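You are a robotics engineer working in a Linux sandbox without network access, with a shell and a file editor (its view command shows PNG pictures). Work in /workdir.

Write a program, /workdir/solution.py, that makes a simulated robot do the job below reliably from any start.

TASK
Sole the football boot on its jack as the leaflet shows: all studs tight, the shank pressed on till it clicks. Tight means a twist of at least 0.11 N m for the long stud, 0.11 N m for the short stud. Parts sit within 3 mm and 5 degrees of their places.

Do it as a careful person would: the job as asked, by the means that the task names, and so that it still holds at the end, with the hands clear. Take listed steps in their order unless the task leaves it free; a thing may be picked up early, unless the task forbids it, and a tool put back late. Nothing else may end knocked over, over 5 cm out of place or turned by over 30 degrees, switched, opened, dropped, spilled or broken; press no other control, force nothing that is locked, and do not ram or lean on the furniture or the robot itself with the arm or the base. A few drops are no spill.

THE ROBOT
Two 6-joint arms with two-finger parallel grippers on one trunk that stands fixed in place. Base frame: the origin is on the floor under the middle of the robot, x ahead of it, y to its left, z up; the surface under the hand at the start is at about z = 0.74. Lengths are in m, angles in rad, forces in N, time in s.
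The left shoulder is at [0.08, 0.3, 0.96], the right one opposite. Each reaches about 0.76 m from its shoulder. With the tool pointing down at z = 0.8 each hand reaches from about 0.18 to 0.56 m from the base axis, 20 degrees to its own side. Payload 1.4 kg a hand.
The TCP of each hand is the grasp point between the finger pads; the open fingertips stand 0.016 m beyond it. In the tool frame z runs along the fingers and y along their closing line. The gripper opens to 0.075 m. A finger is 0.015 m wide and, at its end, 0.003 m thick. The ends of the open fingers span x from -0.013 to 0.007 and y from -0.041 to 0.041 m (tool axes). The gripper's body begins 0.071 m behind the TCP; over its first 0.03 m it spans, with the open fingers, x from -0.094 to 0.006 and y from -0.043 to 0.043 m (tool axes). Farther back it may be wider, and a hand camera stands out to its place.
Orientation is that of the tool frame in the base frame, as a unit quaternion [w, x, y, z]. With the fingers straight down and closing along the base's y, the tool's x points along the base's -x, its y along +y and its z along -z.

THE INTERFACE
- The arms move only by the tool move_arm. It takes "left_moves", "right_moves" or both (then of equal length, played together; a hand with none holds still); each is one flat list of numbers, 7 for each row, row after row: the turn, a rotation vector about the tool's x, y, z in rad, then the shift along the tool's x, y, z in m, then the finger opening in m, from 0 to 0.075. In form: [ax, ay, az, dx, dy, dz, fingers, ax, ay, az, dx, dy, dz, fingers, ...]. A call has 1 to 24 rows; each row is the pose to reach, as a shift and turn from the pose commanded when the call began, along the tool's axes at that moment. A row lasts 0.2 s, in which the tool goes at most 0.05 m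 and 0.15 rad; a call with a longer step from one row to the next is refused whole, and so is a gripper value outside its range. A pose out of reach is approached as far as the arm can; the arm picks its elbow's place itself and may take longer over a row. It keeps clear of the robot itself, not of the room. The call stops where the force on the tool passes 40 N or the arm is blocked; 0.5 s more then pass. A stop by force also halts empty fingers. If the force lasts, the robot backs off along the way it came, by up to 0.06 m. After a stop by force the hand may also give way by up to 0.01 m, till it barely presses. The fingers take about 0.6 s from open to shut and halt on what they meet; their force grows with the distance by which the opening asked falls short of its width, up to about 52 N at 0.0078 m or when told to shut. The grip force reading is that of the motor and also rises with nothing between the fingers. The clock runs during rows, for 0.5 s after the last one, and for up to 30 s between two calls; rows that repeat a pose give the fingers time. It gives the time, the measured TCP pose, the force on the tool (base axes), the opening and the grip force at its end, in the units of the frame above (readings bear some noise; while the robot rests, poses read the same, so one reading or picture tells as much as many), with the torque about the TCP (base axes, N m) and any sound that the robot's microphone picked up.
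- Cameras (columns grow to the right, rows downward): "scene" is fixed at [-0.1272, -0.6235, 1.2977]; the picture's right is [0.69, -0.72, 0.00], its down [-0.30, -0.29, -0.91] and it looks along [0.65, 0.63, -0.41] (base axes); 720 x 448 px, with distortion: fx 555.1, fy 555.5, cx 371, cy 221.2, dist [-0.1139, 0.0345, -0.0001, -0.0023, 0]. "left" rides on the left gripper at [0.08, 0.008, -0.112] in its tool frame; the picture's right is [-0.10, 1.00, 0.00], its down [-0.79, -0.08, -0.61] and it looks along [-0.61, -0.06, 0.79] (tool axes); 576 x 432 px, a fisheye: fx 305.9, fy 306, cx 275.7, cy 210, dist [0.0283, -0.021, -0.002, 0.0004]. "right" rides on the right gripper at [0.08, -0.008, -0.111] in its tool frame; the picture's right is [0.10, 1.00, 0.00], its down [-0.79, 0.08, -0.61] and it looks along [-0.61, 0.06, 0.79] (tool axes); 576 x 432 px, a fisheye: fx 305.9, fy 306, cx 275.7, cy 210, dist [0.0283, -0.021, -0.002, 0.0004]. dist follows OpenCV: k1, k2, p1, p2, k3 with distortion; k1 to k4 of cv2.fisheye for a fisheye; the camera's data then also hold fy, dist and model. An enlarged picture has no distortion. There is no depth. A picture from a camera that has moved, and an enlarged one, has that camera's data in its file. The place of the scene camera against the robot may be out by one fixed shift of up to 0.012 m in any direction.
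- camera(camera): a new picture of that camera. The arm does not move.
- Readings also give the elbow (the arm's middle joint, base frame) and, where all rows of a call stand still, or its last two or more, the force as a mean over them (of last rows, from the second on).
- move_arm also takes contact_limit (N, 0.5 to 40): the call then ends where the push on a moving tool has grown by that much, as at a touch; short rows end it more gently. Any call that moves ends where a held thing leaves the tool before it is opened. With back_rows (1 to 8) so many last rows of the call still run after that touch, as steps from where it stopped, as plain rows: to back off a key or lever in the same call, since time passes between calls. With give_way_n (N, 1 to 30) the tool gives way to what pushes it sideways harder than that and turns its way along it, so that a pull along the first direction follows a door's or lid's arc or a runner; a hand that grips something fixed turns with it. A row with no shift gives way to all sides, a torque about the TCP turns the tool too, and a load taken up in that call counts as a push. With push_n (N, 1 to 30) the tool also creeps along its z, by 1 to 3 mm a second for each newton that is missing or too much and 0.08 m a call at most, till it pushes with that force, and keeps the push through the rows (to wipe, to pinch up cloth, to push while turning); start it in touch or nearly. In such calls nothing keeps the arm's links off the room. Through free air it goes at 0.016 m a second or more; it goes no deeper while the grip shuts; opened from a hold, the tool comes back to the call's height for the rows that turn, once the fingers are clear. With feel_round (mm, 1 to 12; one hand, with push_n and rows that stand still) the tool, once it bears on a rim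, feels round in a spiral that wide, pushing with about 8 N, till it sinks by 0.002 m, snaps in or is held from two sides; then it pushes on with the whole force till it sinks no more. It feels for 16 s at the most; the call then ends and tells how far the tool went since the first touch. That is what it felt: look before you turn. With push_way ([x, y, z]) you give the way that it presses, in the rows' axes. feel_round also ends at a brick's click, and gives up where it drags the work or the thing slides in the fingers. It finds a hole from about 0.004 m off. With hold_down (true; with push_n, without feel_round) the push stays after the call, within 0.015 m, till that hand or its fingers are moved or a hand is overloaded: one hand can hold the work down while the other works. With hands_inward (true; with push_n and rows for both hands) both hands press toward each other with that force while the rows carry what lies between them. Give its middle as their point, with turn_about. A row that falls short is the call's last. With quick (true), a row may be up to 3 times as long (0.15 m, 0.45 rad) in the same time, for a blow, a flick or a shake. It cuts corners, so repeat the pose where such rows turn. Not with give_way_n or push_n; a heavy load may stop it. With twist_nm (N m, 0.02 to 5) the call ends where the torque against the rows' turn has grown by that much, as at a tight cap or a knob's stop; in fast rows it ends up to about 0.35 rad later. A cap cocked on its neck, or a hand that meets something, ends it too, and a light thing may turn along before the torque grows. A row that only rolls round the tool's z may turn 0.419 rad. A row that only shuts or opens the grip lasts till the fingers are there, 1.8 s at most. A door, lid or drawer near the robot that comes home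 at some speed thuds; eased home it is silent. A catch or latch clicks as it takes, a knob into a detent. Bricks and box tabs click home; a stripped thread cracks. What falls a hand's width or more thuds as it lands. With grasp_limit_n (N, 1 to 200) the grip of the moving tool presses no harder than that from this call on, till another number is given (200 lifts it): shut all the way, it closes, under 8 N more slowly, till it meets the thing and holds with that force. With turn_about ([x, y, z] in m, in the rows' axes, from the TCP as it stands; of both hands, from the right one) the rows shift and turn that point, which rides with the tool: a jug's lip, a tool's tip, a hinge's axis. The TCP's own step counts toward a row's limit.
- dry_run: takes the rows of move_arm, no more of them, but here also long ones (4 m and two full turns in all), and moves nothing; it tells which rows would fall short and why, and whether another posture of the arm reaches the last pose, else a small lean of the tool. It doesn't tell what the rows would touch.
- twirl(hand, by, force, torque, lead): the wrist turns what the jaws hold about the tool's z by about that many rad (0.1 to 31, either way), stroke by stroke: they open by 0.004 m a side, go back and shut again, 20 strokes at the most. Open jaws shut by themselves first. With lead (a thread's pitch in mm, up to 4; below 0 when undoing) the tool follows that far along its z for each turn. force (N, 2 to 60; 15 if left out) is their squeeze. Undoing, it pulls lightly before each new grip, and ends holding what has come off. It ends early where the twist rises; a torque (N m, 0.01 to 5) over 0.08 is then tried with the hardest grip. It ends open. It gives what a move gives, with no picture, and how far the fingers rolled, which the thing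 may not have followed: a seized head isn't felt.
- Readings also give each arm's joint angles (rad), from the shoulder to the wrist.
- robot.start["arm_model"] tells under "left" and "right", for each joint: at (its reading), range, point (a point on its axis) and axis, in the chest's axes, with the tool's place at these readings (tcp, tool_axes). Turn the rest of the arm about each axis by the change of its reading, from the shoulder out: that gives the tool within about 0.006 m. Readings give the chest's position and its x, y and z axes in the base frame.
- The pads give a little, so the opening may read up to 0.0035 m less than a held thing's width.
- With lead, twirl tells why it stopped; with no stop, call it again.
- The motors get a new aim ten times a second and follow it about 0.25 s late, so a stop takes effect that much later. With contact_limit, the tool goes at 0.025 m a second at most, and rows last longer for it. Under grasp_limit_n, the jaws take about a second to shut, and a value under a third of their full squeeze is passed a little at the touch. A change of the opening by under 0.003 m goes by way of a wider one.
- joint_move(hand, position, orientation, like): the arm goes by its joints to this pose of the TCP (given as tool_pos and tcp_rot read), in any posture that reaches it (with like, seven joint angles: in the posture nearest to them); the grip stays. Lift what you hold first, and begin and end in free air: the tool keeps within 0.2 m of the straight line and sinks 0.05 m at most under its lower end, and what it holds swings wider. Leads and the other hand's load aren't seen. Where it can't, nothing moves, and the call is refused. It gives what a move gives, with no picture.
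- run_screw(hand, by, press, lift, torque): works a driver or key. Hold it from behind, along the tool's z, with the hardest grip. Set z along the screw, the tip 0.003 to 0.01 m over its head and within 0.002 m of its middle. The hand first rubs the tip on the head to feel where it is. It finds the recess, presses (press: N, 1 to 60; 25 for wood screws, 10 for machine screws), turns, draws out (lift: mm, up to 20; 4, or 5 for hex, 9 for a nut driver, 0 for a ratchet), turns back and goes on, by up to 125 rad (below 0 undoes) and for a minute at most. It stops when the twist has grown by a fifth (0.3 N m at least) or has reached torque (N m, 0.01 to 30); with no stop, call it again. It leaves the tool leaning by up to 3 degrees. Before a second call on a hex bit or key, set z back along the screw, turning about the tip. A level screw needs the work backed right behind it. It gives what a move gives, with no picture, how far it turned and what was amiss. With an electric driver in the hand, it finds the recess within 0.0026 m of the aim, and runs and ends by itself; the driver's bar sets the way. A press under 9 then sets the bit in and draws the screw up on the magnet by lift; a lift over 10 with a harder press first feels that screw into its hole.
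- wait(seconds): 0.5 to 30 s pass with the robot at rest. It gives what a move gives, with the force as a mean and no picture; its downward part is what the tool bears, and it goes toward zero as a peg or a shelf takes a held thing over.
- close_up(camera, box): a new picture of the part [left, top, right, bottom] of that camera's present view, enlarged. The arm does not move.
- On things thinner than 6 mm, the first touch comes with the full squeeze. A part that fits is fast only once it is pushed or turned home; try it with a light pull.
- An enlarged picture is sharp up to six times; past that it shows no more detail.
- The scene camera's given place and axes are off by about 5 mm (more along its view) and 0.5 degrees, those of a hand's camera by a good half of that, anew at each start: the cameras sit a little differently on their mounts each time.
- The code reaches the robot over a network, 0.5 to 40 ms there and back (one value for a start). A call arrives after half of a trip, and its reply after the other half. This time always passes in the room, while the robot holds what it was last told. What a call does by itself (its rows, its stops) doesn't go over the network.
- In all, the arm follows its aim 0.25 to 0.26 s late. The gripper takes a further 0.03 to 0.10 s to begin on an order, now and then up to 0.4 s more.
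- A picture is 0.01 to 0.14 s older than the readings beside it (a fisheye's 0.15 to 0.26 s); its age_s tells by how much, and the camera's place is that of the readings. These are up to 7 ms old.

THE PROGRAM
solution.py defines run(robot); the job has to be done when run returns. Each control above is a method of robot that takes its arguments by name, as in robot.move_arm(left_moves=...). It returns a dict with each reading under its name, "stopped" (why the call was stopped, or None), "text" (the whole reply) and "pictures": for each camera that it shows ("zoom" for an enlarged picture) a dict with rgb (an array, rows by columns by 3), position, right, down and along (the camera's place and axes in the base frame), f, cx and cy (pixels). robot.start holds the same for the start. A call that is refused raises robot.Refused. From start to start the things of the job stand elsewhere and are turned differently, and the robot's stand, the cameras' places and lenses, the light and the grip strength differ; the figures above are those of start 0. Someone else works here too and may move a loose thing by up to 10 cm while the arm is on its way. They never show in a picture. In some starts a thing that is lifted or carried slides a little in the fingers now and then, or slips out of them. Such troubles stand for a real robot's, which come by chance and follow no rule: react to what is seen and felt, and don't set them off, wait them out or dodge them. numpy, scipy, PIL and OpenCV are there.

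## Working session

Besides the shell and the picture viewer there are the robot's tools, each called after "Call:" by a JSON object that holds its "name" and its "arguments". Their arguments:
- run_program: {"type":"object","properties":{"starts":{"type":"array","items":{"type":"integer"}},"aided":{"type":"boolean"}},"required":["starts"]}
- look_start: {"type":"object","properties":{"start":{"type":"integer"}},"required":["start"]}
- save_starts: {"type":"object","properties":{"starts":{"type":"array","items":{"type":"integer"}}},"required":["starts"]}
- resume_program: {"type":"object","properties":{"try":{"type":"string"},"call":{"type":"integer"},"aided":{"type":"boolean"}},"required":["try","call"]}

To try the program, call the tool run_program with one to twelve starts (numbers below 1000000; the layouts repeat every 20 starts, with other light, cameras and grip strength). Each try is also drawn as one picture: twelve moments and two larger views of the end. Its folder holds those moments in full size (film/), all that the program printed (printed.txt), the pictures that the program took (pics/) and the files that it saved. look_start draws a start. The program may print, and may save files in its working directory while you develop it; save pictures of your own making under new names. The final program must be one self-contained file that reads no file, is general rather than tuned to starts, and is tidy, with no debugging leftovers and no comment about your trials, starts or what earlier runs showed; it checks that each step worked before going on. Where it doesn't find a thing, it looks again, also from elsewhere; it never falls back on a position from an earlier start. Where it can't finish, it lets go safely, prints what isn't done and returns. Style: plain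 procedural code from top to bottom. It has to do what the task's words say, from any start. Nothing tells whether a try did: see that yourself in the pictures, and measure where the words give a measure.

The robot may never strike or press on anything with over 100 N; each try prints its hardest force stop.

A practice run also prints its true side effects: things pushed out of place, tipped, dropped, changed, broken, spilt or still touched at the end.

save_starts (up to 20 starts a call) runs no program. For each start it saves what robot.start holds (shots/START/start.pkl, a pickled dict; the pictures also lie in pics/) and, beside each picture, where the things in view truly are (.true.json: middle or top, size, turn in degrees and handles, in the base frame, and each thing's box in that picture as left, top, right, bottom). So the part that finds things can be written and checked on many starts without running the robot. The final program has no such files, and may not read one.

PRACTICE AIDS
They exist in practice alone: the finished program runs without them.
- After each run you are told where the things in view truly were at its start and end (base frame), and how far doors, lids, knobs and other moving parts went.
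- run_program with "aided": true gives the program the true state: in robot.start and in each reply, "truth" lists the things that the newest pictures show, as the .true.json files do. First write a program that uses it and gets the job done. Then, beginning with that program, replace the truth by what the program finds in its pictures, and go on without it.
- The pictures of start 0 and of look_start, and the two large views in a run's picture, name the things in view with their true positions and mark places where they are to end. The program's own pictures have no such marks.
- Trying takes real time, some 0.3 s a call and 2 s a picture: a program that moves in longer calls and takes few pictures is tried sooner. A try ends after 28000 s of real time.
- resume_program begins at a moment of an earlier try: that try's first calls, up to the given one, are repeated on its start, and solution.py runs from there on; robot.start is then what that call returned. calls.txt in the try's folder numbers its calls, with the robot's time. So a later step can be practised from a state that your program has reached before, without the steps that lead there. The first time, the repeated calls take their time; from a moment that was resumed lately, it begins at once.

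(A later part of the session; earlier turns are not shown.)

```bash
cd /workdir; cat src/b_cam.py
```

```text
# ---------------------------------------------------------------- cameras

def project(lens, X):
    """Pixels of points given in the camera's axes."""
    X = np.asarray(X, float)
    if lens.get("model") == "fisheye":
        r = np.maximum(np.linalg.norm(X[..., :2], axis=-1, keepdims=True), 1e-12)
        a, k = np.arctan2(r, X[..., 2:]), lens["dist"]
        x = X[..., :2] / r * a * np.polyval([k[3], k[2], k[1], k[0], 1], a * a)
    else:
        x = X[..., :2] / np.maximum(X[..., 2:], 1e-6)
        if lens.get("model") == "radial":
            k, r2 = lens["dist"], np.minimum((x * x).sum(-1, keepdims=True), 4)
            x = x * np.polyval([k[4], k[1], k[0], 1], r2)
    return x * [lens["f"], lens.get("fy", lens["f"])] + [lens["cx"], lens["cy"]]


def rays(lens, uv):
    """Unit rays in the camera's axes through these pixels."""
    x = (np.asarray(uv, float) - [lens["cx"], lens["cy"]]) / [lens["f"], lens.get("fy", lens["f"])]
    if lens.get("model") != "fisheye":
        return unit(np.concatenate([x, np.ones_like(x[..., :1])], -1))
    r, k = np.linalg.norm(x, axis=-1, keepdims=True), lens["dist"]
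    a = r
    for _ in range(8):
        a = r / np.polyval([k[3], k[2], k[1], k[0], 1], a * a)
    return np.concatenate([unit(x) * np.sin(a), np.cos(a)], -1)


def stated_pose(picture):
    U, _, V = np.linalg.svd(np.array([picture["right"], picture["down"], picture["along"]]).T)
    return frame(U @ V, picture["position"])


LIGHT, YELLOW, WARM, RED = range(4)


def develop(picture, camera):
    """Adds the camera's pose and the colour layers that edges are sought in."""
    r, g, b = cv2.split(picture["rgb"].astype(np.float32))
    layers = [0.3 * r + 0.59 * g + 0.11 * b, np.minimum(r, g) - b, r - b, r - np.maximum(g, b)]
    picture = dict(picture, camera=camera, T=stated_pose(picture),
                   layers=[cv2.GaussianBlur(a, (0, 0), 0.7) for a in layers])
    if camera in S["eye"]:
        picture["tool"] = picture["T"] @ inv(S["mount"][camera])
        picture["T"] = picture["tool"] @ S["eye"][camera]
        picture["width"] = width(camera)
    return picture


def look(camera):
    picture = develop(S["robot"].camera(camera=camera)["pictures"][camera], camera)
    keep(picture)  # DEV
    return picture


def zoom(hand, point, radius):
    """Enlarged picture of the hand's camera round a point."""
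    lens = S["lens"][hand]
    X = apply(inv(tool(hand) @ S["eye"][hand]), point)
    half = np.clip(lens["f"] * radius / np.linalg.norm(X), 40, 150)
    u, v = np.clip(project(lens, X), half, np.array(lens["size"]) - half)
    box = [int(round(a)) for a in (u - half, v - half, u + half, v + half)]
    picture = develop(S["robot"].close_up(camera=hand, box=box)["pictures"]["zoom"], hand)
    keep(picture)  # DEV
    return picture


def pixels(picture, X):
    return project(picture, apply(inv(picture["T"]), X))


def sample(layer, uv):
    return ndi.map_coordinates(layer, [uv[..., 1], uv[..., 0]], order=1, mode="nearest")


def on_level(picture, uv, z):
    """Points at height z that are seen at these pixels."""
    d, eye = rays(picture, uv) @ picture["T"][:3, :3].T, picture["T"][:3, 3]
    return eye + d * ((z - eye[2]) / np.minimum(d[..., 2:], -1e-3))


# ---------------------------------------------------------------- fitting outlines to pictures
# An outline is an array with one row for each edge point: place (3), tangent (3), outward
# direction (3), colour layer, and the sign of that layer's outward change (0: either).

def outline(X, tangent, outward, layer, sign):
    n = len(X)
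    return np.c_[X, unit(np.broadcast_to(tangent, (n, 3))), np.broadcast_to(outward, (n, 3)),
                 np.full(n, layer), np.full(n, sign)]


def segment(a, b, n, outward, layer, sign):
    a, b = np.array(a, float), np.array(b, float)
    return outline(np.linspace(a, b, n), b - a, np.array(outward, float), layer, sign)


def circle(centre, radius, layer, sign, n=20):
    a = np.arange(n) * 2 * np.pi / n
    u = np.c_[np.cos(a), np.sin(a), 0 * a]
    return outline(centre + radius * u, np.cross([0, 0, 1], u), u, layer, sign)


def silhouette(centre, profile, eye, layer, sign, n=24):
    """Outline of an upright, convex turned body; the profile lists (radius, height)."""
    profile = np.asarray(profile)
    view = unit(centre + np.array([0, 0, profile[:, 1].mean()]) - eye)
    across = unit(np.cross(view, [0, 0, 1]))
    a = (np.arange(n)[:, None] + 0.5) * 2 * np.pi / n
    out = np.cos(a) * across + np.sin(a) * np.cross(view, across)
    k = (np.linalg.norm(out[:, :2], axis=1)[:, None] * profile[:, 0] + out[:, 2:] * profile[:, 1]).argmax(1)
    X = centre + np.c_[unit(out[:, :2]) * profile[k, :1], profile[k, 1]]
    return outline(X, np.cross(view, out), out, layer, sign)


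def moved(T, O):
    return np.c_[apply(T, O[:, :3]), O[:, 3:6] @ T[:3, :3].T, O[:, 6:9] @ T[:3, :3].T, O[:, 9:]]


def drawn(picture, O):
    """Pixels and outward pixel normals of an outline given in the base frame."""
    at = pixels(picture, O[:, :3])
    t = unit(pixels(picture, O[:, :3] + 1e-4 * O[:, 3:6]) - at)
    n = np.c_[t[:, 1], -t[:, 0]]
    side = (n * (pixels(picture, O[:, :3] + 1e-4 * O[:, 6:9]) - at)).sum(1)
    return at, n * np.where(side < 0, -1, 1)[:, None]


def find_edges(picture, O, reach, hidden=None):
    """For each point: whether it is in view, whether an edge lies within reach pixels, that edge, its normal."""
    at, n = drawn(picture, O)
    offsets = np.arange(-reach - 1, reach + 1.01, 0.5)
    uv = at[:, None] + n[:, None] * offsets[:, None]
    rows, columns = picture["rgb"].shape[:2]
    in_view = ((uv > 1) & (uv < [columns - 2, rows - 2])).all((1, 2))
    in_view &= apply(inv(picture["T"]), O[:, :3])[:, 2] > 0.01
    if hidden is not None:
        in_view &= sample(hidden, at) == 0
    profile = np.zeros(uv.shape[:2])
    for layer in set(O[:, 9]):
        profile[O[:, 9] == layer] = sample(picture["layers"][int(layer)], uv[O[:, 9] == layer])
    slope = profile[:, 2:] - profile[:, :-2]
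    slope = np.where(O[:, 10:] == 0, np.abs(slope), slope * O[:, 10:])
    peak = (slope[:, 1:-1] >= slope[:, 2:]) & (slope[:, 1:-1] > slope[:, :-2])
    score = peak * slope[:, 1:-1] * np.exp(-0.5 * (offsets[2:-2] / reach) ** 2)
    i, j = np.arange(len(O)), score.argmax(1)
    a, b, c = slope[i, j], slope[i, j + 1], slope[i, j + 2]
    d = offsets[j + 2] + 0.25 * np.clip((a - c) / np.minimum(a - 2 * b + c, -1e-6), -2, 2)
    return in_view, in_view & (score.max(1) > 2), at + n * d[:, None], n


def adjust(found, W, start, slack, tolerance):
    """Least-squares pose from (picture, points, pixels, normals); tolerance is in fisheye pixels."""
    prior = np.diag(1 / np.array(slack) ** 2)
    for _ in range(4):
        rows, misses = [], []
        for picture, X, edge, n in found:
            scale = np.sqrt(picture["f"] / 300)
            at = pixels(picture, apply(W, X))
            g = np.stack([((pixels(picture, apply(W, X + e)) - at) * n).sum(1) * 1e5 for e in np.eye(3) * 1e-5], 1)
            rows.append(np.c_[g, np.cross(X, g)] / scale)
            misses.append(((edge - at) * n).sum(1) / scale)
        A, miss = np.vstack(rows), np.concatenate(misses)
        weighted = A.T / (1 + (miss / tolerance) ** 2)
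        H = weighted @ A + prior
        W = W @ nudge(np.eye(4), np.linalg.solve(H, weighted @ miss - prior @ gap(np.eye(4), inv(start) @ W)))
    return W, miss, np.linalg.inv(H)


FREE = (0.02, 0.02, 0.02, 0.1, 0.1, 0.1)


def fit(pictures, W, model, reaches=(6, 4, 3, 2, 2), slack=FREE, hide=None):
    """Moves the pose W until the outline model(eye) lies on the pictures' edges.

    slack is how far W may be off, along and about its own axes. Returns the pose, the share of
    the visible points that found their edge, and the pose's covariance in its own axes.
    """
    start = W
    hidden = [hide(p) if hide else None for p in pictures]
    for reach in reaches:
        found, seen = [], 0
        for picture, mask in zip(pictures, hidden):
            O = model(apply(inv(W), picture["T"][:3, 3]))
            in_view, ok, edge, n = find_edges(picture, moved(W, O), np.ceil(reach * np.sqrt(picture["f"] / 300)), mask)
            found.append((picture, O[ok, :3], edge[ok], n[ok]))
            seen += in_view.sum()
        W, miss, spread = adjust(found, W, start, slack, 0.25 * reach)
    return W, (np.abs(miss) < 1).sum() / max(seen, 12), spread


def slide(picture, W, model, span, hide=None):
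    """Shifts W across the line of sight, by up to span fisheye pixels, to where its outline has most contrast."""
    O = moved(W, model(apply(inv(W), picture["T"][:3, 3])))
    at, n = drawn(picture, O)
    seen = ((at > 0) & (at < picture["rgb"].shape[1::-1])).all(1)
    if hide:
        seen &= sample(hide(picture), at) == 0
    if not seen.any():
        return W
    O, at, n, scale = O[seen], at[seen], n[seen], picture["f"] / 300
    grid = np.linspace(-span, span, 25) * scale
    steps = np.stack(np.meshgrid(grid, grid), -1).reshape(-1, 1, 2)
    score = 0
    for layer in set(O[:, 9]):
        k = O[:, 9] == layer
        image, side = picture["layers"][int(layer)], n[k] * max(1.5, grid[1] - grid[0])
        rise = sample(image, at[k] + steps + side) - sample(image, at[k] + steps - side)
        score = score + np.clip(np.where(O[k, 10] == 0, np.abs(rise), rise * O[k, 10]), -20, 20).sum(1)
    middle = O[:, :3].mean(0)
    uv, away = pixels(picture, middle) + steps[score.argmax(), 0], np.linalg.norm(middle - picture["T"][:3, 3])
    return shift(*apply(picture["T"], rays(picture, uv) * away) - middle) @ W


def fit_points(picture, W, X, uv, slack=FREE):
    """Moves the pose W until its points X are seen at the pixels uv."""
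    found = [(picture, X, uv, np.tile(n, (len(X), 1))) for n in np.eye(2)]
    return adjust(found, W, W, slack, 20)[0]


def match_pattern(points, pattern, within):
    """Pairs (pattern index, point index) of the best match of a flat pattern among points."""
    p, m = points[:, 0] + 1j * points[:, 1], pattern[:, 0] + 1j * pattern[:, 1]
    (i, j), (a, b) = np.nonzero(~np.eye(len(p), dtype=bool)), np.triu_indices(len(m), 1)
    factor = (p[j] - p[i])[:, None] / (m[b] - m[a])
    pair, side = np.nonzero(np.abs(np.abs(factor) - 1) < 0.15)
    if not len(pair):
        return np.zeros((2, 0), int)
    placed = p[i[pair], None] + factor[pair, side, None] * (m - m[a[side], None])
    distance = np.abs(placed[:, :, None] - p)
    best = distance[np.minimum(distance.min(2), within).sum(1).argmin()]
    near = np.nonzero(best.min(1) < within)[0]
    return np.array([near, best.argmin(1)[near]])


# ---------------------------------------------------------------- the fingers in their own camera

def finger_outline(opening):
    one = np.vstack([segment((0.006, 0.0027, 0.0135), (0.006, 0.00545, -0.002), 10, (0, 1, 0), LIGHT, 1),
                     segment((0.00535, 0.0014, 0.0155), (0.00535, 0.0026, 0.0155), 5, (1, 0, 0), LIGHT, 1),
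                     segment((0.004, 0.0003, 0.016), (-0.002, 0.0003, 0.016), 5, (0, -1, 0), LIGHT, 1),
                     segment((-0.005, -0.00055, 0.012), (-0.022, -0.00065, -0.01), 10, (0, -1, 0), LIGHT, 1)])
    one[:, 1] += opening / 2
    return np.vstack([one, one * [1, -1, 1, 1, -1, 1, 1, -1, 1, 1, 1]])


def see_fingers(picture):
    """Shift of the open fingers against their stated place in the camera, and how well they were seen."""
    O = finger_outline(picture["width"])
    at, n = drawn(picture, moved(picture["tool"], O))
    steps = np.stack(np.meshgrid(np.arange(-20, 21), np.arange(-20, 21)), -1).reshape(-1, 1, 2)
    light = np.log(picture["layers"][LIGHT] + 10)
    contrast = sample(light, at + steps + 1.5 * n) - sample(light, at + steps - 1.5 * n)
    step = steps[np.clip(contrast, -0.25, 0.25).sum(1).argmax(), 0]
    away = np.linalg.norm(apply(picture["tool"], [0, 0, 0.016]) - picture["T"][:3, 3])
    guess = shift(*picture["T"][:3, :2] @ step * away / picture["f"]) @ picture["tool"]
    W, share, _ = fit([picture], guess, lambda eye: O, (5, 4, 3, 2, 2), (0.01, 0.01, 0.01, 1e-5, 1e-5, 1e-5))
    return (inv(picture["tool"]) @ W)[:3, 3], share


def paint(mask, picture, X, margin):
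    """Marks the convex hull of some points in a mask."""
    uv = cv2.convexHull(np.clip(pixels(picture, X), -4000, 4000).round().astype(np.int32))
    cv2.fillConvexPoly(mask, uv, 1)
    cv2.polylines(mask, [uv], True, 1, int(2 * margin * np.sqrt(picture["f"] / 300)))


FINGER = [[(0.006, 0, 0.016), (0.006, 0.003, 0.016), (-0.003, 0, 0.016), (0.006, 0.0065, -0.006),
           (0.006, -0.0005, -0.006), (-0.02, -0.0005, -0.006)],
          [(0.006, 0.0065, -0.006), (0.006, 0, -0.006), (-0.02, -0.0005, -0.006), (0.006, 0.016, -0.04),
           (0.006, 0, -0.04), (-0.046, 0, -0.04), (0.006, 0.021, -0.062), (-0.062, 0, -0.062)]]


def hand_mask(picture):
    """Pixels that the camera's own hand covers."""
    mask = np.zeros(picture["rgb"].shape[:2], np.uint8)
    if "tool" in picture:
        for side in (-1, 1):
            for part in FINGER:
                X = (np.array(part) + [0, picture["width"] / 2, 0]) * [1, side, 1]
                paint(mask, picture, apply(picture["tool"], X), 3)
        body = [(x, y, z) for x, z in ((-0.09, -0.058), (0.0, -0.062), (0.012, -0.085), (0.0, -0.13))
                for y in np.linspace(-0.055, 0.055, 5)]
        paint(mask, picture, apply(picture["tool"], body), 3)
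    return mask


def track(picture, W, model, span=12, slack=FREE, hide=hand_mask):
    """Pose of a thing that is expected near W, and the share of its outline that was found."""
    W, share, spread = fit([picture], slide(picture, W, model, span, hide), model, (6, 4, 3, 2, 2), slack, hide)
    print("  track", picture["camera"], model.__name__, ypr(W), round(share, 2), np.round(np.sqrt(np.diag(spread)) * 1000, 1))  # DEV
    return W, share


def plan_view(picture, level, centre, half, step):
    """The picture as seen from above on a level square: colours, which of them are known, and their places."""
    grid = np.arange(-half, half, step)
    X = np.dstack([*np.meshgrid(centre[0] + grid, centre[1] + grid), np.full((len(grid),) * 2, level)])
    u, v = cv2.split(pixels(picture, X).astype(np.float32))
    clear = (hand_mask(picture) == 0) & (picture["rgb"].max(2) > 3)
    known = cv2.remap(clear.astype(np.uint8), u, v, cv2.INTER_NEAREST) > 0
    known &= apply(inv(picture["T"]), X)[..., 2] > 0.02
    return cv2.remap(picture["rgb"], u, v, cv2.INTER_LINEAR), known, X


def find_shape(picture, coloured, polygon, level, step, centre=None, half=0.4):
    """Level pose at which a flat shape best covers its colour, and a score of up to 1."""
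    if centre is None:
        centre = apply(picture["T"], [0, 0, 0.15])
    rgb, known, X = plan_view(picture, level, centre, half, step)
    evidence = (np.where(coloured(rgb), 1, -1) * known).astype(np.float32)
    n = int(np.linalg.norm(polygon, axis=1).max() / step) + 5
    best = (-1, np.eye(4))
    for yaw in range(0, 360, 4):
        inside = np.zeros((2 * n + 1, 2 * n + 1), np.float32)
        cv2.fillPoly(inside, [np.round(16 * (apply(spin(yaw), polygon)[:, :2] / step + n)).astype(np.int32)], 1, shift=4)
        border = cv2.dilate(inside, cv2.getStructuringElement(cv2.MORPH_ELLIPSE, (9, 9))) - inside
        scores = cv2.filter2D(evidence, -1, inside / inside.sum() - border / border.sum(), borderType=cv2.BORDER_CONSTANT)
        _, score, _, (column, row) = cv2.minMaxLoc(scores)
        if score / 2 > best[0]:
            best = (score / 2, shift(*X[row, column]) @ spin(yaw))
    return best[1], best[0]


def locate(picture, coloured, polygon, model, level, step, least=0.6):
    """Pose of a flat thing that lies anywhere near this height, or None."""
    guesses = [find_shape(picture, coloured, polygon, level + z, step) for z in (0, -0.014, 0.014)]
    best = (least, None)
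    for W, score in guesses:
        if score > 0.3:
            W, share, spread = fit([picture], W, model, (14, 10, 7, 5, 3, 2, 2), hide=hand_mask)
            print(" locate", model.__name__, ypr(W), round(score, 2), round(share, 2), np.sqrt(np.diag(spread)[:3].max()))  # DEV
            if share > best[0] and np.diag(spread)[:3].max() < 0.003 ** 2:
                best = (share, W)
    return best[1]


def calibrate(hand):
    """Finds where the hand's camera truly sits against the open fingers."""
    picture = look(hand)
    S["lens"][hand]["size"] = picture["rgb"].shape[1::-1]
    S["mount"][hand] = S["eye"][hand] = inv(tool(hand)) @ stated_pose(picture)
    offset, share = see_fingers(develop(picture, hand))
    print("fingers", offset * 1000, share)  # DEV
    S["eye"][hand] = shift(*-offset) @ S["mount"][hand]
    return share > 0.7
```

```bash
cd /workdir; cat src/c_boot.py src/d_plate.py src/e_holder.py src/z_dev.py dev/L.py dev/mont.py
```

```text
# ---------------------------------------------------------------- the boot and its plate
# Both share one frame: x from heel to toe, z up, the origin amid the plate's upper face.

SOCKETS = np.array([[-98.2, 22.9, 0], [-98.2, -16.8, 0], [33.4, 30.2, 0], [33.4, -24.9, 0],
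                    [89.4, 21.3, 0], [89.4, -26.6, 0]]) * 1e-3
SOCKET_PROFILE = np.array([[5.7, -5.2], [5.7, -1.4], [5.3, -0.4], [4.3, 0]]) * 1e-3
BORE = 0.0027


def socket_outline(eye):
    return np.vstack([part for c in SOCKETS for part in
                      (silhouette(c, SOCKET_PROFILE, eye, YELLOW, -1), circle(c, BORE, LIGHT, 1))])


def placed(X, Y):
    """Level pose that brings the points X near the points Y."""
    turn = np.angle(np.vdot((X - X.mean(0)) @ [1, 1j, 0], (Y - Y.mean(0)) @ [1, 1j, 0]), deg=True)
    return shift(*Y.mean(0)) @ spin(turn) @ shift(*-X.mean(0))


def find_sockets(picture, level):
    """Pose of the bare boot from its brass sockets, or None."""
    brass = picture["layers"][YELLOW] > np.maximum(12, 0.24 * picture["rgb"][..., 0])
    _, _, stats, centres = cv2.connectedComponentsWithStats(brass.astype(np.uint8))
    size = 0.0114 * picture["f"] / np.linalg.norm(on_level(picture, centres, level) - picture["T"][:3, 3], axis=1)
    extent = stats[:, 2:4].max(1) / size
    centres = centres[(extent > 0.5) & (extent < 1.8) & (stats[:, 4] > 0.12 * size ** 2) & (size > 6)][:30]
    for z in level + np.array([0, -0.012, 0.012, -0.024, 0.024]):
        points = on_level(picture, centres, z)
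        which, blob = match_pattern(points, SOCKETS, 0.009)
        if len(which) >= 5:
            W = fit_points(picture, placed(SOCKETS[which], points[blob]), SOCKETS[which] - [0, 0, 0.002], centres[blob])
            W, share, _ = fit([picture], W, socket_outline, (3, 2, 2), hide=hand_mask)
            if share > 0.4:
                return W
    return None


PLATE_EDGE = np.array([
    (-140.0, 2.8), (-136.4, -11.4), (-126.1, -21.5), (-113.0, -26.3), (-99.5, -28.4),
    (-86.0, -28.5), (-72.5, -27.2), (-59.1, -25.4), (-46.0, -22.5), (-32.9, -20.3), (-20.1, -20.7),
    (-7.6, -24.1), (4.3, -29.3), (16.2, -35.4), (29.1, -40.2), (42.6, -42.5), (56.1, -43.6),
    (69.4, -44.7), (83.1, -44.3), (96.5, -42.3), (109.7, -39.6), (122.5, -34.8), (133.4, -26.9),
    (139.2, -15.7), (139.5, -4.3), (135.4, 6.4), (128.5, 16.0), (119.0, 23.8), (108.0, 30.4),
    (96.1, 35.7), (83.8, 40.4), (71.4, 43.5), (58.6, 44.9), (45.1, 45.9), (32.2, 46.7),
    (19.3, 45.1), (6.2, 42.5), (-7.0, 39.8), (-20.4, 37.8), (-33.8, 36.1), (-47.3, 34.8),
    (-60.8, 34.9), (-74.2, 34.9), (-87.5, 34.9), (-100.7, 34.3), (-113.7, 31.5), (-126.4, 26.8),
    (-136.2, 16.8)]) * 1e-3
THICK, HOLE = 0.005, 0.0065
STRIPES = [(0.055, -0.034, 0.033), (0.062, -0.034, 0.033), (0.069, -0.034, 0.032), (0.1123, -0.03, 0.017), (0.1194, -0.028, 0.012)]
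PEGS = np.array([[-50.4, 8.5, 0], [-8.4, 8.5, 0]]) * 1e-3


def ring(corners, n):
    """Points and outward directions along a smooth closed curve through these corners."""
    k = np.arange(len(corners) + 1)
    curve = CubicSpline(k, np.c_[corners, 0 * k[1:]][k % len(corners)], bc_type="periodic")
    at = np.arange(n) * len(corners) / n
    return curve(at), unit(np.cross(curve(at, 1), [0, 0, 1]))


def slab(X, out, thickness, eye, layer, sign):
    """Outline of a flat thing: its upper edge, or the lower one where the side faces the eye."""
    facing = ((eye - X) * out).sum(1) > 0
    return outline(X - np.outer(facing, [0, 0, thickness]), np.cross([0, 0, 1], out), out, layer, sign)


PLATE_RING = ring(PLATE_EDGE, 160)


def plate_outline(eye):
    parts = [slab(*PLATE_RING, THICK, eye, YELLOW, -1)]
    for x, low, high in STRIPES:
        parts += [segment((x + s * 0.00115, low, 0), (x + s * 0.00115, high, 0), 8, (s, 0, 0), LIGHT, 1) for s in (-1, 1)]
    return np.vstack(parts + [circle(c, HOLE, LIGHT, 1, 16) for c in SOCKETS])


def is_yellow(rgb):
    r, g, b = np.moveaxis(rgb.astype(float), -1, 0)
    return (np.minimum(r, g) - b > 0.4 * r + 4) & (g > 0.72 * r)


def find_plate(picture, level):
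    """Pose of the plate near this height, or None."""
    return locate(picture, is_yellow, PLATE_RING[0], plate_outline, level, 0.004)


# ---------------------------------------------------------------- the stud holder
# Its frame lies amid the upper face, x along the long side.

def rounded(length, breadth, radius, n):
    """Points and outward directions round a rectangle with rounded corners."""
    X, out = [], []
    for k in range(4):
        turn = spin(90 * k)[:3, :3]
        a, b = np.array([length, breadth] if k % 2 == 0 else [breadth, length]) / 2 - radius
        side = np.linspace(-b, b, int(n * b / (length + breadth)) + 2)[1:-1]
        arc = np.linspace(0, np.pi / 2, int(2 * n * radius / (length + breadth)) + 2)[1:]
        u = np.vstack([np.tile([1.0, 0, 0], (len(side), 1)), np.c_[np.cos(arc), np.sin(arc), 0 * arc]])
        centres = np.c_[np.full(len(u), a), np.r_[side, np.full(len(arc), b)], np.zeros(len(u))]
        X.append((centres + radius * u) @ turn.T)
        out.append(u @ turn.T)
    return np.vstack(X), np.vstack(out)


HOLDER_RING = rounded(0.15, 0.1, 0.004, 140)
HOLDER_THICK = 0.014
PLACES = np.array([(x, y, 0) for y in (-0.025, 0.025) for x in (-0.05, 0, 0.05)])


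def holder_outline(eye):
    return slab(*HOLDER_RING, HOLDER_THICK, eye, WARM, -1)


def is_wood(rgb):
    r, g, b = np.moveaxis(rgb.astype(float), -1, 0)
    return (r - b > 0.3 * r + 4) & (g > 0.5 * r) & (g < 0.85 * r)


def find_holder(picture, level):
    return locate(picture, is_wood, HOLDER_RING[0], holder_outline, level, 0.004, 0.7)


import pickle, time
np.set_printoptions(suppress=True, linewidth=220)
LOG=[]; T0=time.time(); NCALL=[0]
def extra(r):
    return [l for l in r['text'].split('\n') if not l.startswith(('time_s','left_','right_','chest','left joints','right joints'))]
VERB=[True]
def lag(hand):
    return np.linalg.solve(forward(hand, joints(hand))[1], gap(tool(hand), S['aim'][hand]))
def trace(h,options=None):
    if not VERB[0] and not extra(S['read']): return
    r=S['read']; e=gap(S['aim'][h],tool(h))
    print(h[0],'t=%.1f'%r['time_s'],'err',np.round(e[:3]*1000,1),'lag',np.round(lag(h)*1000).astype(int),'F',r[h+'_contact_force'],'T',r[h+'_ft_torque'],'w',r[h+'_gripper_width'],r[h+'_finger_force'],*extra(r))
def keep(p):
    LOG.append(dict({k:v for k,v in p.items() if k!='layers'},name=S.get('tag',''),read={k:v for k,v in S['read'].items() if k not in('pictures','text')},aim=dict(S['aim'])))
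def dump():
    pickle.dump(dict(LOG=LOG,S={k:v for k,v in S.items() if k not in ('robot','read')}),open('log.pkl','wb'))
    print('real time',round(time.time()-T0))
def fmt(T):
    return str(np.round(T[:3,3]*1000,1))+' '+str(np.round(np.degrees(rotvec(T[:3,:3])),2))
def ypr(T):
    return '%s yaw %.1f tilt %s'%(np.round(T[:3,3]*1000,1),heading(T),np.round(np.degrees(T[:2,2]),1))
class Counting:
    def __init__(s,r,n=0): s.r=r; s.start=r.start; s.Refused=r.Refused; NCALL[0]=n
    def __getattr__(s,k):
        f=getattr(s.r,k)
        def g(**a):
            NCALL[0]+=1
            return f(**a)
        return g
def checkpoint(name):
    d={k:v for k,v in S.items() if k not in ('robot','read')}
    d['read']={k:v for k,v in S['read'].items() if k!='pictures'}; d['ncall']=NCALL[0]
    pickle.dump(d,open('cp_%s.pkl'%name,'wb')); print('== checkpoint',name,'call',NCALL[0],'t',S['read']['time_s'],'real',round(time.time()-T0))
def restore(robot,run,name):
    import glob
    S.update(pickle.load(open(glob.glob('/workdir/runs/%s*/cp_%s.pkl'%(run,name))[0],'rb'))); S['robot']=Counting(robot,S['ncall'])
def truth(name):
    return [t for t in S['read'].get('truth',[]) if t['name']==name]
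import sys,glob; sys.path.insert(0,'/workdir/dev')
exec(''.join(open(f).read() for f in sorted(glob.glob('/workdir/src/[a-z]_*.py'))))
from mont import mont
def load(run):
    d=pickle.load(open(glob.glob(f'/workdir/runs/{run}*/log.pkl')[0],'rb')); S.update(d['S']); return d['LOG']
def dev(p):
    r,g,b=cv2.split(p['rgb'].astype(np.float32)); q=develop({k:v for k,v in p.items()},'scene'); p=dict(p,layers=q['layers'])
    if 'read' in p: S['read']=p['read']
    return p
def overlay(p,O=None,k=2,mask=None,pts=None,crop=None):
    im=p['rgb'][:,:,::-1].copy()
    if mask is not None: im[mask>0]=(im[mask>0]*.7+np.array([60,0,0])).astype(np.uint8)
    o=np.zeros(2)
    if crop is not None:
        c,hw=crop; hw=np.broadcast_to(hw,2); o=np.clip(np.round(c-hw),0,np.array(im.shape[1::-1])-2*hw).astype(int); im=im[o[1]:o[1]+2*hw[1],o[0]:o[0]+2*hw[0]]
    im=cv2.resize(im,None,fx=k,fy=k,interpolation=cv2.INTER_CUBIC)
    if O is not None:
        for q in pixels(p,O[:,:3]): cv2.circle(im,tuple(((q-o+.5)*k-.5).round().astype(int).clip(-9999,9999)),1,(255,255,0),-1)
    if pts is not None:
        for q in pts: cv2.circle(im,tuple(((q-o+.5)*k-.5).round().astype(int).clip(-9999,9999)),2,(255,0,255),-1)
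    return im
def offline(s=0):
    class R0: start=pickle.load(open(f'/workdir/shots/{s}/start.pkl','rb'))
    begin(R0); return R0.start
import sys, cv2, numpy as np
def mont(files, out, cols=3, scale=1.0, labels=None):
    ims=[cv2.imread(f) if isinstance(f,str) else f for f in files]
    ims=[cv2.resize(i,None,fx=scale,fy=scale,interpolation=cv2.INTER_AREA if scale<1 else cv2.INTER_CUBIC) for i in ims]
    h=max(i.shape[0] for i in ims); w=max(i.shape[1] for i in ims)
    rows=(len(ims)+cols-1)//cols
    M=np.zeros((rows*h,cols*w,3),np.uint8)
    for k,i in enumerate(ims):
        if i.ndim==2: i=cv2.cvtColor(i,cv2.COLOR_GRAY2BGR)
        r,c=divmod(k,cols); M[r*h:r*h+i.shape[0],c*w:c*w+i.shape[1]]=i
        if labels: cv2.putText(M,str(labels[k]),(c*w+4,r*h+16),cv2.FONT_HERSHEY_SIMPLEX,0.5,(0,255,255),1)
    cv2.imwrite(out,M)
if __name__=='__main__':
    out=sys.argv[1]; cols=int(sys.argv[2]); sc=float(sys.argv[3]); fs=sys.argv[4:]
    mont(fs,out,cols,sc,labels=[f[-28:] for f in fs])
```

```bash
cd /workdir; for f in e9 e6h e7 e8 e10; do echo "#### $f"; cat dev/$f.py; done; nproc; free -g
```

```text
#### e9
def run(robot):
    robot=Counting(robot); begin(robot); pause()
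    for h in HANDS: calibrate(h)
    B0=np.array([.538,.087,.908])
    S['tag']='boot'
    go('left',tool_at((.40,.28,1.0),-10,35)); go('left',viewing(B0,-45,32,.28)); WbL=find_sockets(look('left'),.905)
    WbL,_=track(zoom('left',WbL[:3,3],.13),WbL,socket_outline,3)
    go('left',tool_at((.42,.3,1.0),-10,35))
    go('right',tool_at((.40,-.2,1.0),20,30)); go('right',viewing(B0+[0,-.02,0],42,32,.28))
    Wb=find_sockets(look('right'),.905); print('boot',ypr(Wb))
    Wb,_=track(zoom('right',Wb[:3,3],.13),Wb,socket_outline,3)
    S['tag']='plate'
    go('left',viewing((.54,.38,.76),5,55,.3))
    Wp=[find_plate(look('left'),.759)]
    grip=corner_at((-.033,.008,-.004),4.6,40)
    def at_plate(z):
        Wp[0],sh=track(look('left'),Wp[0],plate_outline)
        return Wp[0]@shift(z=z)@grip
    go('left',Wp[0]@shift(z=.03)@grip)
    steer('left',lambda:at_plate(.008),.005)
    steer('left',lambda:at_plate(0),.0008)
    play('left',[S['aim']['left']]*2,0.0)
    go('left',shift(z=.04)@S['aim']['left'],step=.008)
    G0=inv(grip); W,sh=track(look('left'),tool('left')@G0,plate_outline); G=inv(tool('left'))@W; print('held',fmt(inv(G0)@G),sh)
    S['G']=G; S['Wb']=Wb; S['WbL']=WbL
    checkpoint('plateheld')
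    over=corrected('left',WbL@shift(z=.04)@inv(G))
    up=S['aim']['left'].copy(); up[2,3]=over[2,3]+.01
    go('left',up); go('left',over)
    link=[Wb@inv(WbL)]
    def over_boot(z):
        W,sh=track(zoom('right',Wb[:3,3],.15),link[0]@tool('left')@G,plate_outline); link[0]=W@inv(tool('left')@G)
        print(' over',fmt(inv(Wb)@W))
        return inv(link[0])@Wb@shift(z=z)@inv(G)
    steer('left',lambda:over_boot(.010),.0008)
    look('left')
    S['link']=link[0]
    checkpoint('platehover')
    for k in range(4):
        go('left',shift(z=-.003)@S['aim']['left']); over_boot(0)
    play('left',[S['aim']['left']]*3,0.075)
    go('left',shift(z=.03)@S['aim']['left'],step=.01)
    W,sh=track(zoom('right',Wb[:3,3],.15),Wb,plate_outline); print(fmt(inv(Wb)@W))
    S['tag']='onboot'
    go('right',viewing(B0+[0,-.03,0],60,30,.36))
    for yaw,el,d in ((-60,33,.25),(-20,35,.22),(10,30,.22)):
        go('left',viewing(B0,yaw,el,d)); W,_=track(look('left'),WbL,plate_outline)
        for x in (-.08,0,.08): zoom('left',apply(W,[x,0,0]),.06)
    go('left',tool_at((.40,.28,.98),-20,35))
    for yaw,el,d in ((70,30,.22),(35,32,.22)):
        go('right',viewing(B0+[0,-.03,0],yaw,el,d)); W,_=track(look('right'),Wb,plate_outline)
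        for x in (-.08,0,.08): zoom('right',apply(W,[x,0,0]),.06)
    checkpoint('plateon')
    dump()
#### e6h
CORNER=np.array([0.006,0,0.0157])
def corner_at(P,yaw,lean): return tool_at(P,yaw,lean)@shift(*-CORNER)
LONG=np.array([(8.45,0),(8.45,8.6),(5.25,17),(4.,18.1)])*1e-3
def stud_outline(eye):
    O=[silhouette(np.zeros(3),LONG,eye,RED,-1,48)]
    a=unit(np.cross(eye,[0,0,1]))
    for s in (-1,1):
        O.append(segment(s*a*LONG[0,0]+[0,0,.0005],s*a*LONG[0,0]+[0,0,.008],5,s*a,RED,-1))
        O.append(segment(s*a*.008+[0,0,.0098],s*a*.0056+[0,0,.016],5,s*a,RED,-1))
    return np.vstack(O)
def see_boot(hand,W):
    p=zoom(hand,apply(W,[.045,0,0]),.07)
    W,sh,cov=fit([p],W,socket_outline,(8,6,4,3,2,2),hide=hand_mask)
    print(' boot',hand,ypr(W),round(sh,2),np.round(np.sqrt(np.diag(cov))[:5]*1000,2))
    return W
def rel(p,W): return dict(p,T=inv(W)@p['T'])
def see_both(h,W,WL,G,k=5):
    K=W@shift(*SOCKETS[k]); KL=WL@shift(*SOCKETS[k])
    ps=[rel(zoom(h,K[:3,3]+[0,0,.008],.025),K),rel(zoom('left',KL[:3,3]+[0,0,.008],.025),KL)]
    X,sh,cov=fit(ps,inv(K)@tool(h)@G,stud_outline,slack=(.005,.005,.005,.05,.05,1e-5))
    print(' stud',ypr(X),round(sh,2),'G',fmt(inv(tool(h))@K@X))
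    return inv(tool(h))@K@X
def measure(h,both=True):
    W=S['W']; p=zoom(h,apply(W,SOCKETS[5])+[0,0,.005],.06)
    def hide(p):
        m=hand_mask(p); paint(m,p,apply(p['tool']@S['G'],[(x,y,z) for x in(-.009,.009) for y in (-.009,.009) for z in (0,.019)]),1); return m
    W,sh,cov=fit([p],W,socket_outline,(10,8,6,4,3,2,2),slack=(.005,.005,.005,.03,.03,.03),hide=hide); S['W']=W
    K=W@shift(*SOCKETS[5]); KL=S['WL']@shift(*SOCKETS[5]); ps=[rel(p,K)]
    X0=inv(K)@tool(h)@S['G']
    if both:
        ps.append(rel(zoom('left',KL[:3,3]+[0,0,.008],.025),KL))
        X,s2,cov=fit(ps,X0,stud_outline,slack=(.005,.005,.005,.02,.02,1e-5))
    else: X=X0; s2=0
    print('  boot',ypr(W),round(sh,2),'| by G',np.round(X0[:3,3]*1000,1),'| stud',ypr(X),round(s2,2),'tip',np.round(apply(X,[0,0,-.006])*1000,1))
    return X
#### e7
def run(robot):
    restore(robot,'010','hover'); h='right'; yaw=70; lean=40
    def K(): return S['W']@shift(*SOCKETS[5])
    def step(d): go(h,shift(*K()[:3,:3]@d)@S['aim'][h])
    back=run_up(h,tool(h))
    for k in range(6):
        X=measure(h); tip=apply(X,[0,0,-.006])
        if tip[2]<-.0007: break
        come_down(h,shift(*K()[:3,:3]@np.r_[-tip[:2],-.0045 if k==0 else 0])@S['aim'][h],back)
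    for k in range(3):
        step(np.array([0,0,-.002])); measure(h)
    checkpoint('in')
    for k in range(4):
        D=K()@spin(-20)@inv(K())
        go(h,D@S['aim'][h]); measure(h)
    checkpoint('turned')
    dump()
#### e8
def run(robot):
    restore(robot,'012','turned'); h='right'
    K=S['W']@shift(*SOCKETS[5]); A=S['aim'][h]
    def arc(a,b,n): return [K@spin(x)@inv(K)@A for x in np.linspace(a,b,n+1)[1:]]
    for k in range(7):
        play(h,[A]*2,0.034)
        play(h,[shift(z=.003)@T for T in arc(0,80,12)])
        B=arc(0,80,1)
        play(h,B*2,0.0)
        for j in range(4): play(h,arc(80-20*j,60-20*j,3))
        measure(h)
    dump()
#### e10
def run(robot):
    restore(robot,'015','plateon'); VERB[0]=False
    rng=np.random.default_rng(0)
    go('right',tool_at((.42,-.15,.98),30,35))
    for h,T in (('left',corner_at((.54,.185,.95),-10,35)),('right',corner_at((.511,-.0,.95),60,40))):
        go(h,T); b=run_up(h,T); print(h,np.round(b*1000))
        V={'A':(1,[1,1,.8,.6,.4,.2,0,0]),'B':(2,[.5,1,1,.8,.6,.4,.2,0,0]),'C':(2,[.5,1,1,.6,.35,.2,.12,.07,.04,.02,0,0]),'F':(2,[.5,1,1,.5,0,0]),
           'G':(1.5,[.5,1,1,.6,.4,.3,.25,.2,.16,.12,.08,.04,0,0]),'E':(1,[.8,.8,-.7,-.7,.6,.6,-.5,-.5,.42,.42,-.35,-.35,.28,.28,-.2,-.2,.14,.14,0,0])}
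        for name,(m,fr) in V.items():
            E=[];Q=[]
            for k in range(7):
                Tk=nudge(T,np.r_[rng.normal(0,.0008,3),rng.normal(0,.002,3)])
                play(h,[nudge(Tk,b*m*f) for f in fr]); E.append(gap(Tk,tool(h))); Q.append(lag(h))
            a=tool(h); pause(2); c=gap(a,tool(h))
            E=np.array(E[1:])*1000; Q=np.array(Q[1:])*1000
            print(name,'mean',np.round(E.mean(0),1),'sd',np.round(E.std(0,ddof=1),2),'lag',np.round(Q.mean(0)),np.round(Q.std(0),1),'creep',np.round(c[:3]*1000,1))
        go(h,tool_at((.40,.3 if h=='left' else -.2,.98),0,35))
    dump()
2
               total        used        free      shared  buff/cache   available
Mem:               3           0           3           0           0           3
Swap:              0           0           0
```

```bash
cd /workdir; cat runs/015_start0/printed.txt | cut -c1-220; ls runs/015_start0 runs/015_start0/film; cat shots/0/*/000_left.true.json 2>/dev/null | head -50; ls shots/0 shots/0/pics
```

```text
fingers [-1.07120879  0.95646313 -1.24111445] 0.9
fingers [-1.98263977 -0.21898004  0.36224696] 1.0
l t=3.2 err [-0.3  1.7 -0.4] lag [  3  -7   8 -11  -6  -6] F [1.0, -0.1, 1.3] T [-0.03, 0.01, 0.04] w 0.075 0.0
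l t=5.4 err [-0.8  2.1  0.2] lag [ 3  6 -7  2 -4 -6] F [2.5, -0.3, 1.3] T [-0.01, 0.06, -0.04] w 0.075 0.1
  track left socket_outline [540.2  85.9 909.3] yaw -89.4 tilt [-0.7 -0.8] 0.97 [0.3 0.3 0.3 3.2 2.1 2.2]
l t=7.6 err [ 0.  -1.4 -1.4] lag [-4 -3 -2  1  1  2] F [0.9, -0.9, 1.1] T [-0.01, 0.04, -0.04] w 0.075 0.1
r t=9.7 err [ 0.  -0.3 -0.8] lag [ 0 -5  4 -5 -3 -7] F [0.7, 0.6, 0.4] T [0.01, 0.04, -0.02] w 0.075 0.1
r t=12.2 err [ 0.1 -1.8  0.7] lag [ 2  5 -5  1 -3  1] F [-1.6, -0.6, -1.1] T [0.03, 0.01, -0.04] w 0.075 0.1
boot [541.   81.7 893.2] yaw -88.6 tilt [0.1 2.4]
  track right socket_outline [538.3  80.6 894.7] yaw -88.2 tilt [0.8 2.5] 0.79 [0.3 0.4 0.4 3.5 2.  2. ]
l t=14.1 err [ 0.4 -2.1  1. ] lag [ -3  11 -13  13   7   5] F [-3.0, -0.5, -1.0] T [-0.03, -0.02, -0.03] w 0.075 0.1
 plate [557.6 379.2 759.2] yaw 24.8 tilt [-0.2 -2.1] 0.88 1.0
l t=16.4 err [-0.1  0.6  2.6] lag [ 4  8  0 -6  9  3] F [1.1, -0.3, 1.2] T [0.01, 0.06, -0.05] w 0.075 0.1
  track left plate_outline [558.  372.4 761.3] yaw 25.3 tilt [-0.7 -1.6] 0.81 [0.2 0.1 0.1 3.1 0.9 1. ]
   miss [  0.5  -6.7 -22.8  -4.4  -7.2  11.6]
l t=18.6 err [ 1.2 -0.7  3.2] lag [ -5   5   4  -5 -10   3] F [0.3, -0.7, 0.6] T [0.01, 0.01, -0.02] w 0.075 0.0
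  track left plate_outline [556.7 373.2 761.9] yaw 25.5 tilt [-0.7 -1.5] 0.8 [0.2 0.1 0.1 2.4 0.7 1. ]
   miss [ -2.6   1.9  -0.  -15.1  -0.3   1.3]
  track left plate_outline [556.7 373.4 761.9] yaw 25.5 tilt [-0.7 -1.5] 0.8 [0.2 0.1 0.1 2.4 0.7 1. ]
   miss [ -2.5   2.4  -8.  -14.9   0.1   1.6]
l t=20.9 err [0.8 0.6 2.5] lag [ 2  7  0 -1  2 -4] F [0.4, 0.0, 0.1] T [-0.02, -0.02, 0.01] w 0.075 0.0
  track left plate_outline [557.2 371.5 761.8] yaw 25.3 tilt [-0.6 -1.7] 0.79 [0.2 0.1 0.1 2.3 0.6 1.1]
   miss [ 0.9 -3.   0.5 15.3  5.8 -9.7]
l t=23.1 err [1.3 0.9 2.8] lag [ 5  7 -1  3  8 -1] F [-0.4, -0.4, 0.3] T [-0.01, -0.02, 0.0] w 0.075 0.1
  track left plate_outline [557.1 371.2 761.6] yaw 25.2 tilt [-0.7 -1.7] 0.78 [0.2 0.1 0.1 2.3 0.6 1. ]
   miss [-0.6 -0.6 -0.4  2.5  2.1  2.9]
l t=25.2 err [1.1 1.1 2.4] lag [ 6  7 -2  3 10 -3] F [0.1, -1.0, 1.9] T [-0.02, 0.06, -0.07] w 0.075 0.0
  track left plate_outline [557.1 370.5 761.7] yaw 25.2 tilt [-0.7 -1.7] 0.79 [0.2 0.1 0.1 2.3 0.7 1.1]
   miss [ 0.1 -0.9  0.4  2.6 -0.7 -1.7]
l t=27.4 err [1.5 0.6 3. ] lag [ 2  7  1  0  2 -7] F [-0.1, -0.2, 1.0] T [-0.03, 0.03, 0.01] w 0.075 0.0
  track left plate_outline [557.2 371.  761.9] yaw 25.2 tilt [-0.7 -1.6] 0.78 [0.2 0.1 0.1 2.3 0.7 1. ]
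   miss [-0.2  1.  -0.4 -4.1  0.7 -4.1]
l t=29.6 err [0.7 1.4 2.3] lag [ 5  5  1 -3  5  0] F [-0.9, -0.4, 0.2] T [-0.04, 0.01, 0.0] w 0.075 0.1
  track left plate_outline [556.9 371.1 761.8] yaw 25.2 tilt [-0.6 -1.7] 0.78 [0.1 0.1 0.1 2.3 0.6 1.1]
   miss [ 0.5 -0.7  0.7 -0.8 -4.8  4.7]
l t=30.8 err [0.6 1.5 2.3] lag [ 4  5  4 -7  3  0] F [0.6, 0.4, 1.6] T [-0.09, 0.07, 0.0] w 0.0569 51.2
l t=32.7 err [ -9.1   0.1 -10.8] lag [  2 -16  -9 -14   2  -1] F [0.0, 0.3, -1.7] T [-0.01, 0.03, 0.03] w 0.0569 51.5
  track left plate_outline [546.7 370.6 787.2] yaw 24.6 tilt [ 1.6 -1.6] 0.78 [0.2 0.1 0.1 2.6 0.7 1.4]
held [0.6 0.  0.9] [-0.3  -0.31 -0.31] 0.7760617760617761
== checkpoint plateheld call 32 t 32.7 real 73
l t=34.9 err [ -7.1  -0.7 -13. ] lag [  0 -13 -16 -16   3   1] F [-0.1, 0.3, -2.0] T [-0.01, 0.04, 0.02] w 0.0569 52.4
l t=39.6 err [-1.3  4.8 -4.8] lag [  3 -10   7 -16 -17  -7] F [-3.3, 0.3, -3.2] T [0.09, 0.03, 0.06] w 0.0569 51.5
  track right plate_outline [550.1  90.2 941.4] yaw -87.7 tilt [-0.7  1.4] 0.82 [0.3 0.4 0.3 2.6 2.1 2.9]
 over [-7.2 11.4 47.2] [1.54 0.99 0.49]
   miss [-10.5  -6.5 -38.2 -17.6  26.8  -8.1]
l t=41.8 err [-0.3  5.2 -7.8] lag [  3 -19  12 -18 -20  10] F [2.2, -0.2, -1.5] T [0.1, 0.01, -0.01] w 0.0569 51.5
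  track right plate_outline [538.8  81.7 901.6] yaw -88.8 tilt [0.5 2.4] 0.82 [0.3 0.3 0.3 2.8 1.8 2.1]
 over [-0.8  0.4  7. ] [ 0.32  0.11 -0.58]
   miss [-0.8 -0.8  2.9 -2.   5.3 10.2]
l t=43.8 err [ -0.6   5.5 -10.2] lag [  4 -21   6 -14 -21   4] F [2.9, -0.1, -1.4] T [0.05, 0.03, -0.03] w 0.0569 52.3
  track right plate_outline [538.3  81.3 902. ] yaw -88.0 tilt [1.1 2.4] 0.82 [0.2 0.3 0.3 2.8 1.8 2.1]
 over [-0.4 -0.   7.3] [-0.3   0.09  0.22]
   miss [ 0.1 -0.5  2.7 -1.5 -5.1 -4. ]
l t=46.1 err [ -0.4   6.9 -10.5] lag [  7 -22   6 -15 -18   3] F [-7.9, 1.1, -3.2] T [0.14, -0.04, 0.07] w 0.0569 52.1
  track right plate_outline [538.3  80.9 904.2] yaw -88.1 tilt [1.  2.2] 0.82 [0.3 0.3 0.3 2.8 1.8 2.1]
 over [ 0.1 -0.1  9.5] [-0.13  0.26  0.09]
   miss [ 0.2  0.1  0.4 -4.4 -2.3 -1.7]
== checkpoint platehover call 42 t 46.1 real 106
l t=47.1 err [-1.2  4.7 -9.6] lag [  3 -20   6 -14 -18   0] F [2.6, -0.5, -0.9] T [0.09, -0.01, 0.0] w 0.0569 51.8
  track right plate_outline [537.7  79.6 903. ] yaw -88.2 tilt [1.1 2.6] 0.82 [0.2 0.3 0.3 2.7 1.7 2.1]
 over [ 1.3 -0.7  8.2] [-0.24 -0.13 -0.01]
l t=48.1 err [-1.3  5.  -9. ] lag [  4 -20   9 -18 -16   0] F [3.3, 0.0, -0.3] T [0.07, 0.01, 0.0] w 0.0569 52.0
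  track right plate_outline [537.4  79.6 900.2] yaw -88.2 tilt [1.2 2.6] 0.81 [0.2 0.3 0.3 2.8 1.8 2.1]
 over [ 1.2 -1.   5.4] [-0.31 -0.12  0.  ]
l t=49.0 err [-1.5  4.8 -6.6] lag [  4 -18  15 -24 -15   2] F [3.1, 0.1, 1.1] T [0.01, 0.07, -0.04] w 0.0569 52.3
  track right plate_outline [537.5  79.8 899.8] yaw -88.2 tilt [1.  2.8] 0.8 [0.3 0.3 0.3 2.8 1.8 2.1]
 over [ 1.  -0.8  5. ] [-0.21 -0.27  0.01]
l t=50.0 err [-1.2  5.1 -4.1] lag [  5 -11  10 -21 -14   1] F [3.0, 1.3, 1.5] T [-0.06, 0.02, -0.08] w 0.0569 51.7
  track right plate_outline [537.8  80.  899.4] yaw -88.2 tilt [0.7 2.9] 0.79 [0.3 0.3 0.3 2.8 1.8 2.1]
 over [ 0.7 -0.5  4.6] [ 0.09 -0.44  0.01]
l t=51.4 err [ 0.8  4.1 -4.3] lag [  4 -11   7  -8 -13   3] F [2.9, -0.2, 0.3] T [0.11, 0.01, -0.02] w 0.0752 0.1
l t=52.9 err [1.3 3.  0.2] lag [  3   7 -10   8 -11   2] F [-7.2, 1.1, -2.3] T [0.04, -0.02, 0.0] w 0.0752 0.0
  track right plate_outline [538.   80.4 895.2] yaw -88.4 tilt [0.6 2.9] 0.87 [0.2 0.3 0.3 2.8 1.6 1.9]
[ 0.1 -0.2  0.4] [ 0.2  -0.41 -0.23]
r t=54.7 err [ 0.3  1.  -2.8] lag [-1 -5 -4  4  3  0] F [1.4, 1.0, 0.8] T [-0.02, -0.05, -0.06] w 0.075 0.1
l t=56.4 err [ 0.6 -0.8 -1.6] lag [ -1 -10  11  -8   2   6] F [1.9, -0.5, 1.4] T [0.03, 0.01, -0.01] w 0.0752 0.1
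  track left plate_outline [540.4  89.2 908.3] yaw -88.8 tilt [-0.2 -0.9] 0.93 [0.3 0.2 0.3 3.6 2.  1.8]
l t=58.7 err [-0.2  0.8  0.6] lag [ 4  3 -3  1  8  4] F [-2.0, 1.9, -1.1] T [0.0, -0.02, -0.04] w 0.0752 0.1
  track left plate_outline [540.4  85.5 910.2] yaw -88.8 tilt [-0.9 -0.9] 0.99 [0.2 0.2 0.2 2.5 1.9 2.6]
l t=60.7 err [-0.2  0.4  0.8] lag [  1   9 -13  13   4   9] F [-1.5, 1.5, -0.9] T [-0.02, -0.01, -0.04] w 0.0752 0.0
  track left plate_outline [540.3  86.1 913.3] yaw -88.7 tilt [-1.6 -0.9] 0.95 [0.1 0.2 0.1 2.4 1.4 2.3]
l t=63.4 err [1.8 0.3 0. ] lag [ 0 -7  6  1 -3 -1] F [4.1, 0.1, 1.5] T [0.02, -0.02, 0.05] w 0.0752 0.1
r t=65.3 err [-0.5 -2.9  2.1] lag [  5  16 -21   9   1  -3] F [-7.3, -3.1, -2.9] T [-0.01, -0.03, -0.01] w 0.075 0.1
  track right plate_outline [539.   84.1 897.9] yaw -88.4 tilt [0.4 2.2] 0.93 [0.3 0.1 0.2 3.6 1.5 1.5]
r t=67.5 err [ 0.7 -1.2 -2.6] lag [ 5 -2 -6  4  9  5] F [0.7, 1.4, -0.7] T [0.02, -0.01, -0.01] w 0.075 0.1
  track right plate_outline [539.5  80.3 897.6] yaw -88.5 tilt [0.5 3. ] 0.95 [0.2 0.3 0.2 2.9 1.5 2. ]
== checkpoint plateon call 80 t 67.5 real 186
real time 186
runs/015_start0:
calls.txt
cp_plateheld.pkl
cp_platehover.pkl
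cp_plateon.pkl
film
film.png
log.pkl
pics
printed.txt
solution.py

runs/015_start0/film:
00_0s.png
01_5s.png
02_12s.png
03_19s.png
04_25s.png
05_31s.png
06_40s.png
07_46s.png
08_51s.png
09_56s.png
10_63s.png
11_68s.png
{"time_s": 0.0, "things": [{"name": "sole plate", "centre": [0.556, 0.372, 0.761], "size": [0.28, 0.092, 0.014], "yaw": 24.0, "tilt": 0, "foot_top_z": [0.754, 0.767], "box": [289, 136, 370, 314]}, {"name": "long stud", "centre": [0.414, -0.147, 0.76], "size": [0.018, 0.018, 0.025], "yaw": -93.0, "tilt": 0, "foot_top_z": [0.748, 0.773], "box": [-36, 177, -22, 194]}, {"name": "long stud", "centre": [0.461, -0.2, 0.76], "size": [0.018, 0.018, 0.025], "yaw": -93.0, "tilt": 0, "foot_top_z": [0.748, 0.773], "box": [-34, 206, -23, 221]}, {"name": "short stud", "centre": [0.417, -0.097, 0.758], "size": [0.018, 0.018, 0.021], "yaw": -93.0, "tilt": 0, "foot_top_z": [0.748, 0.769], "box": [-19, 173, -6, 190]}, {"name": "short stud", "centre": [0.411, -0.197, 0.758], "size": [0.018, 0.018, 0.021], "yaw": -93.0, "tilt": 0, "foot_top_z": [0.748, 0.769], "box": [-47, 180, -36, 194]}, {"name": "short stud", "centre": [0.467, -0.1, 0.758], "size": [0.018, 0.018, 0.021], "yaw": -93.0, "tilt": 0, "foot_top_z": [0.748, 0.769], "box": [-3, 204, 9, 219]}, {"name": "short stud", "centre": [0.464, -0.15, 0.758], "size": [0.018, 0.018, 0.021], "yaw": -93.0, "tilt": 0, "foot_top_z": [0.748, 0.769], "box": [-19, 205, -8, 219]}, {"name": "shank", "centre": [0.595, -0.109, 0.744], "size": [0.07, 0.022, 0.008], "yaw": -58.0, "tilt": 0, "foot_top_z": [0.74, 0.748], "box": [35, 254, 53, 277]}, {"name": "stud holder", "centre": [0.439, -0.149, 0.747], "size": [0.15, 0.1, 0.014], "yaw": -93.0, "tilt": 0, "foot_top_z": [0.74, 0.754], "box": [-52, 152, 29, 225]}, {"name": "plate rest", "centre":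 [0.552, 0.373, 0.747], "size": [0.172, 0.11, 0.014], "yaw": 24.0, "tilt": 0, "foot_top_z": [0.74, 0.754], "box": [281, 152, 406, 298]}, {"name": "football boot", "centre": [0.538, 0.087, 0.833], "size": [0.28, 0.103, 0.15], "yaw": -90.0, "tilt": 0, "foot_top_z": [0.758, 0.908], "box": [-25, 228, 228, 392]}, {"name": "leaflet", "centre": [0.788, -0.168, 0.873], "size": [0.42, 0.193, 0.265], "yaw": -91.0, "tilt": 0, "foot_top_z": [0.74, 1.005], "box": [-32, 317, 167, 484]}]}shots/0:
pics
start.pkl

shots/0/pics:
000_left.json
000_left.png
000_left.true.json
000_right.json
000_right.png
000_right.true.json
000_scene.json
000_scene.png
000_scene.true.json
```

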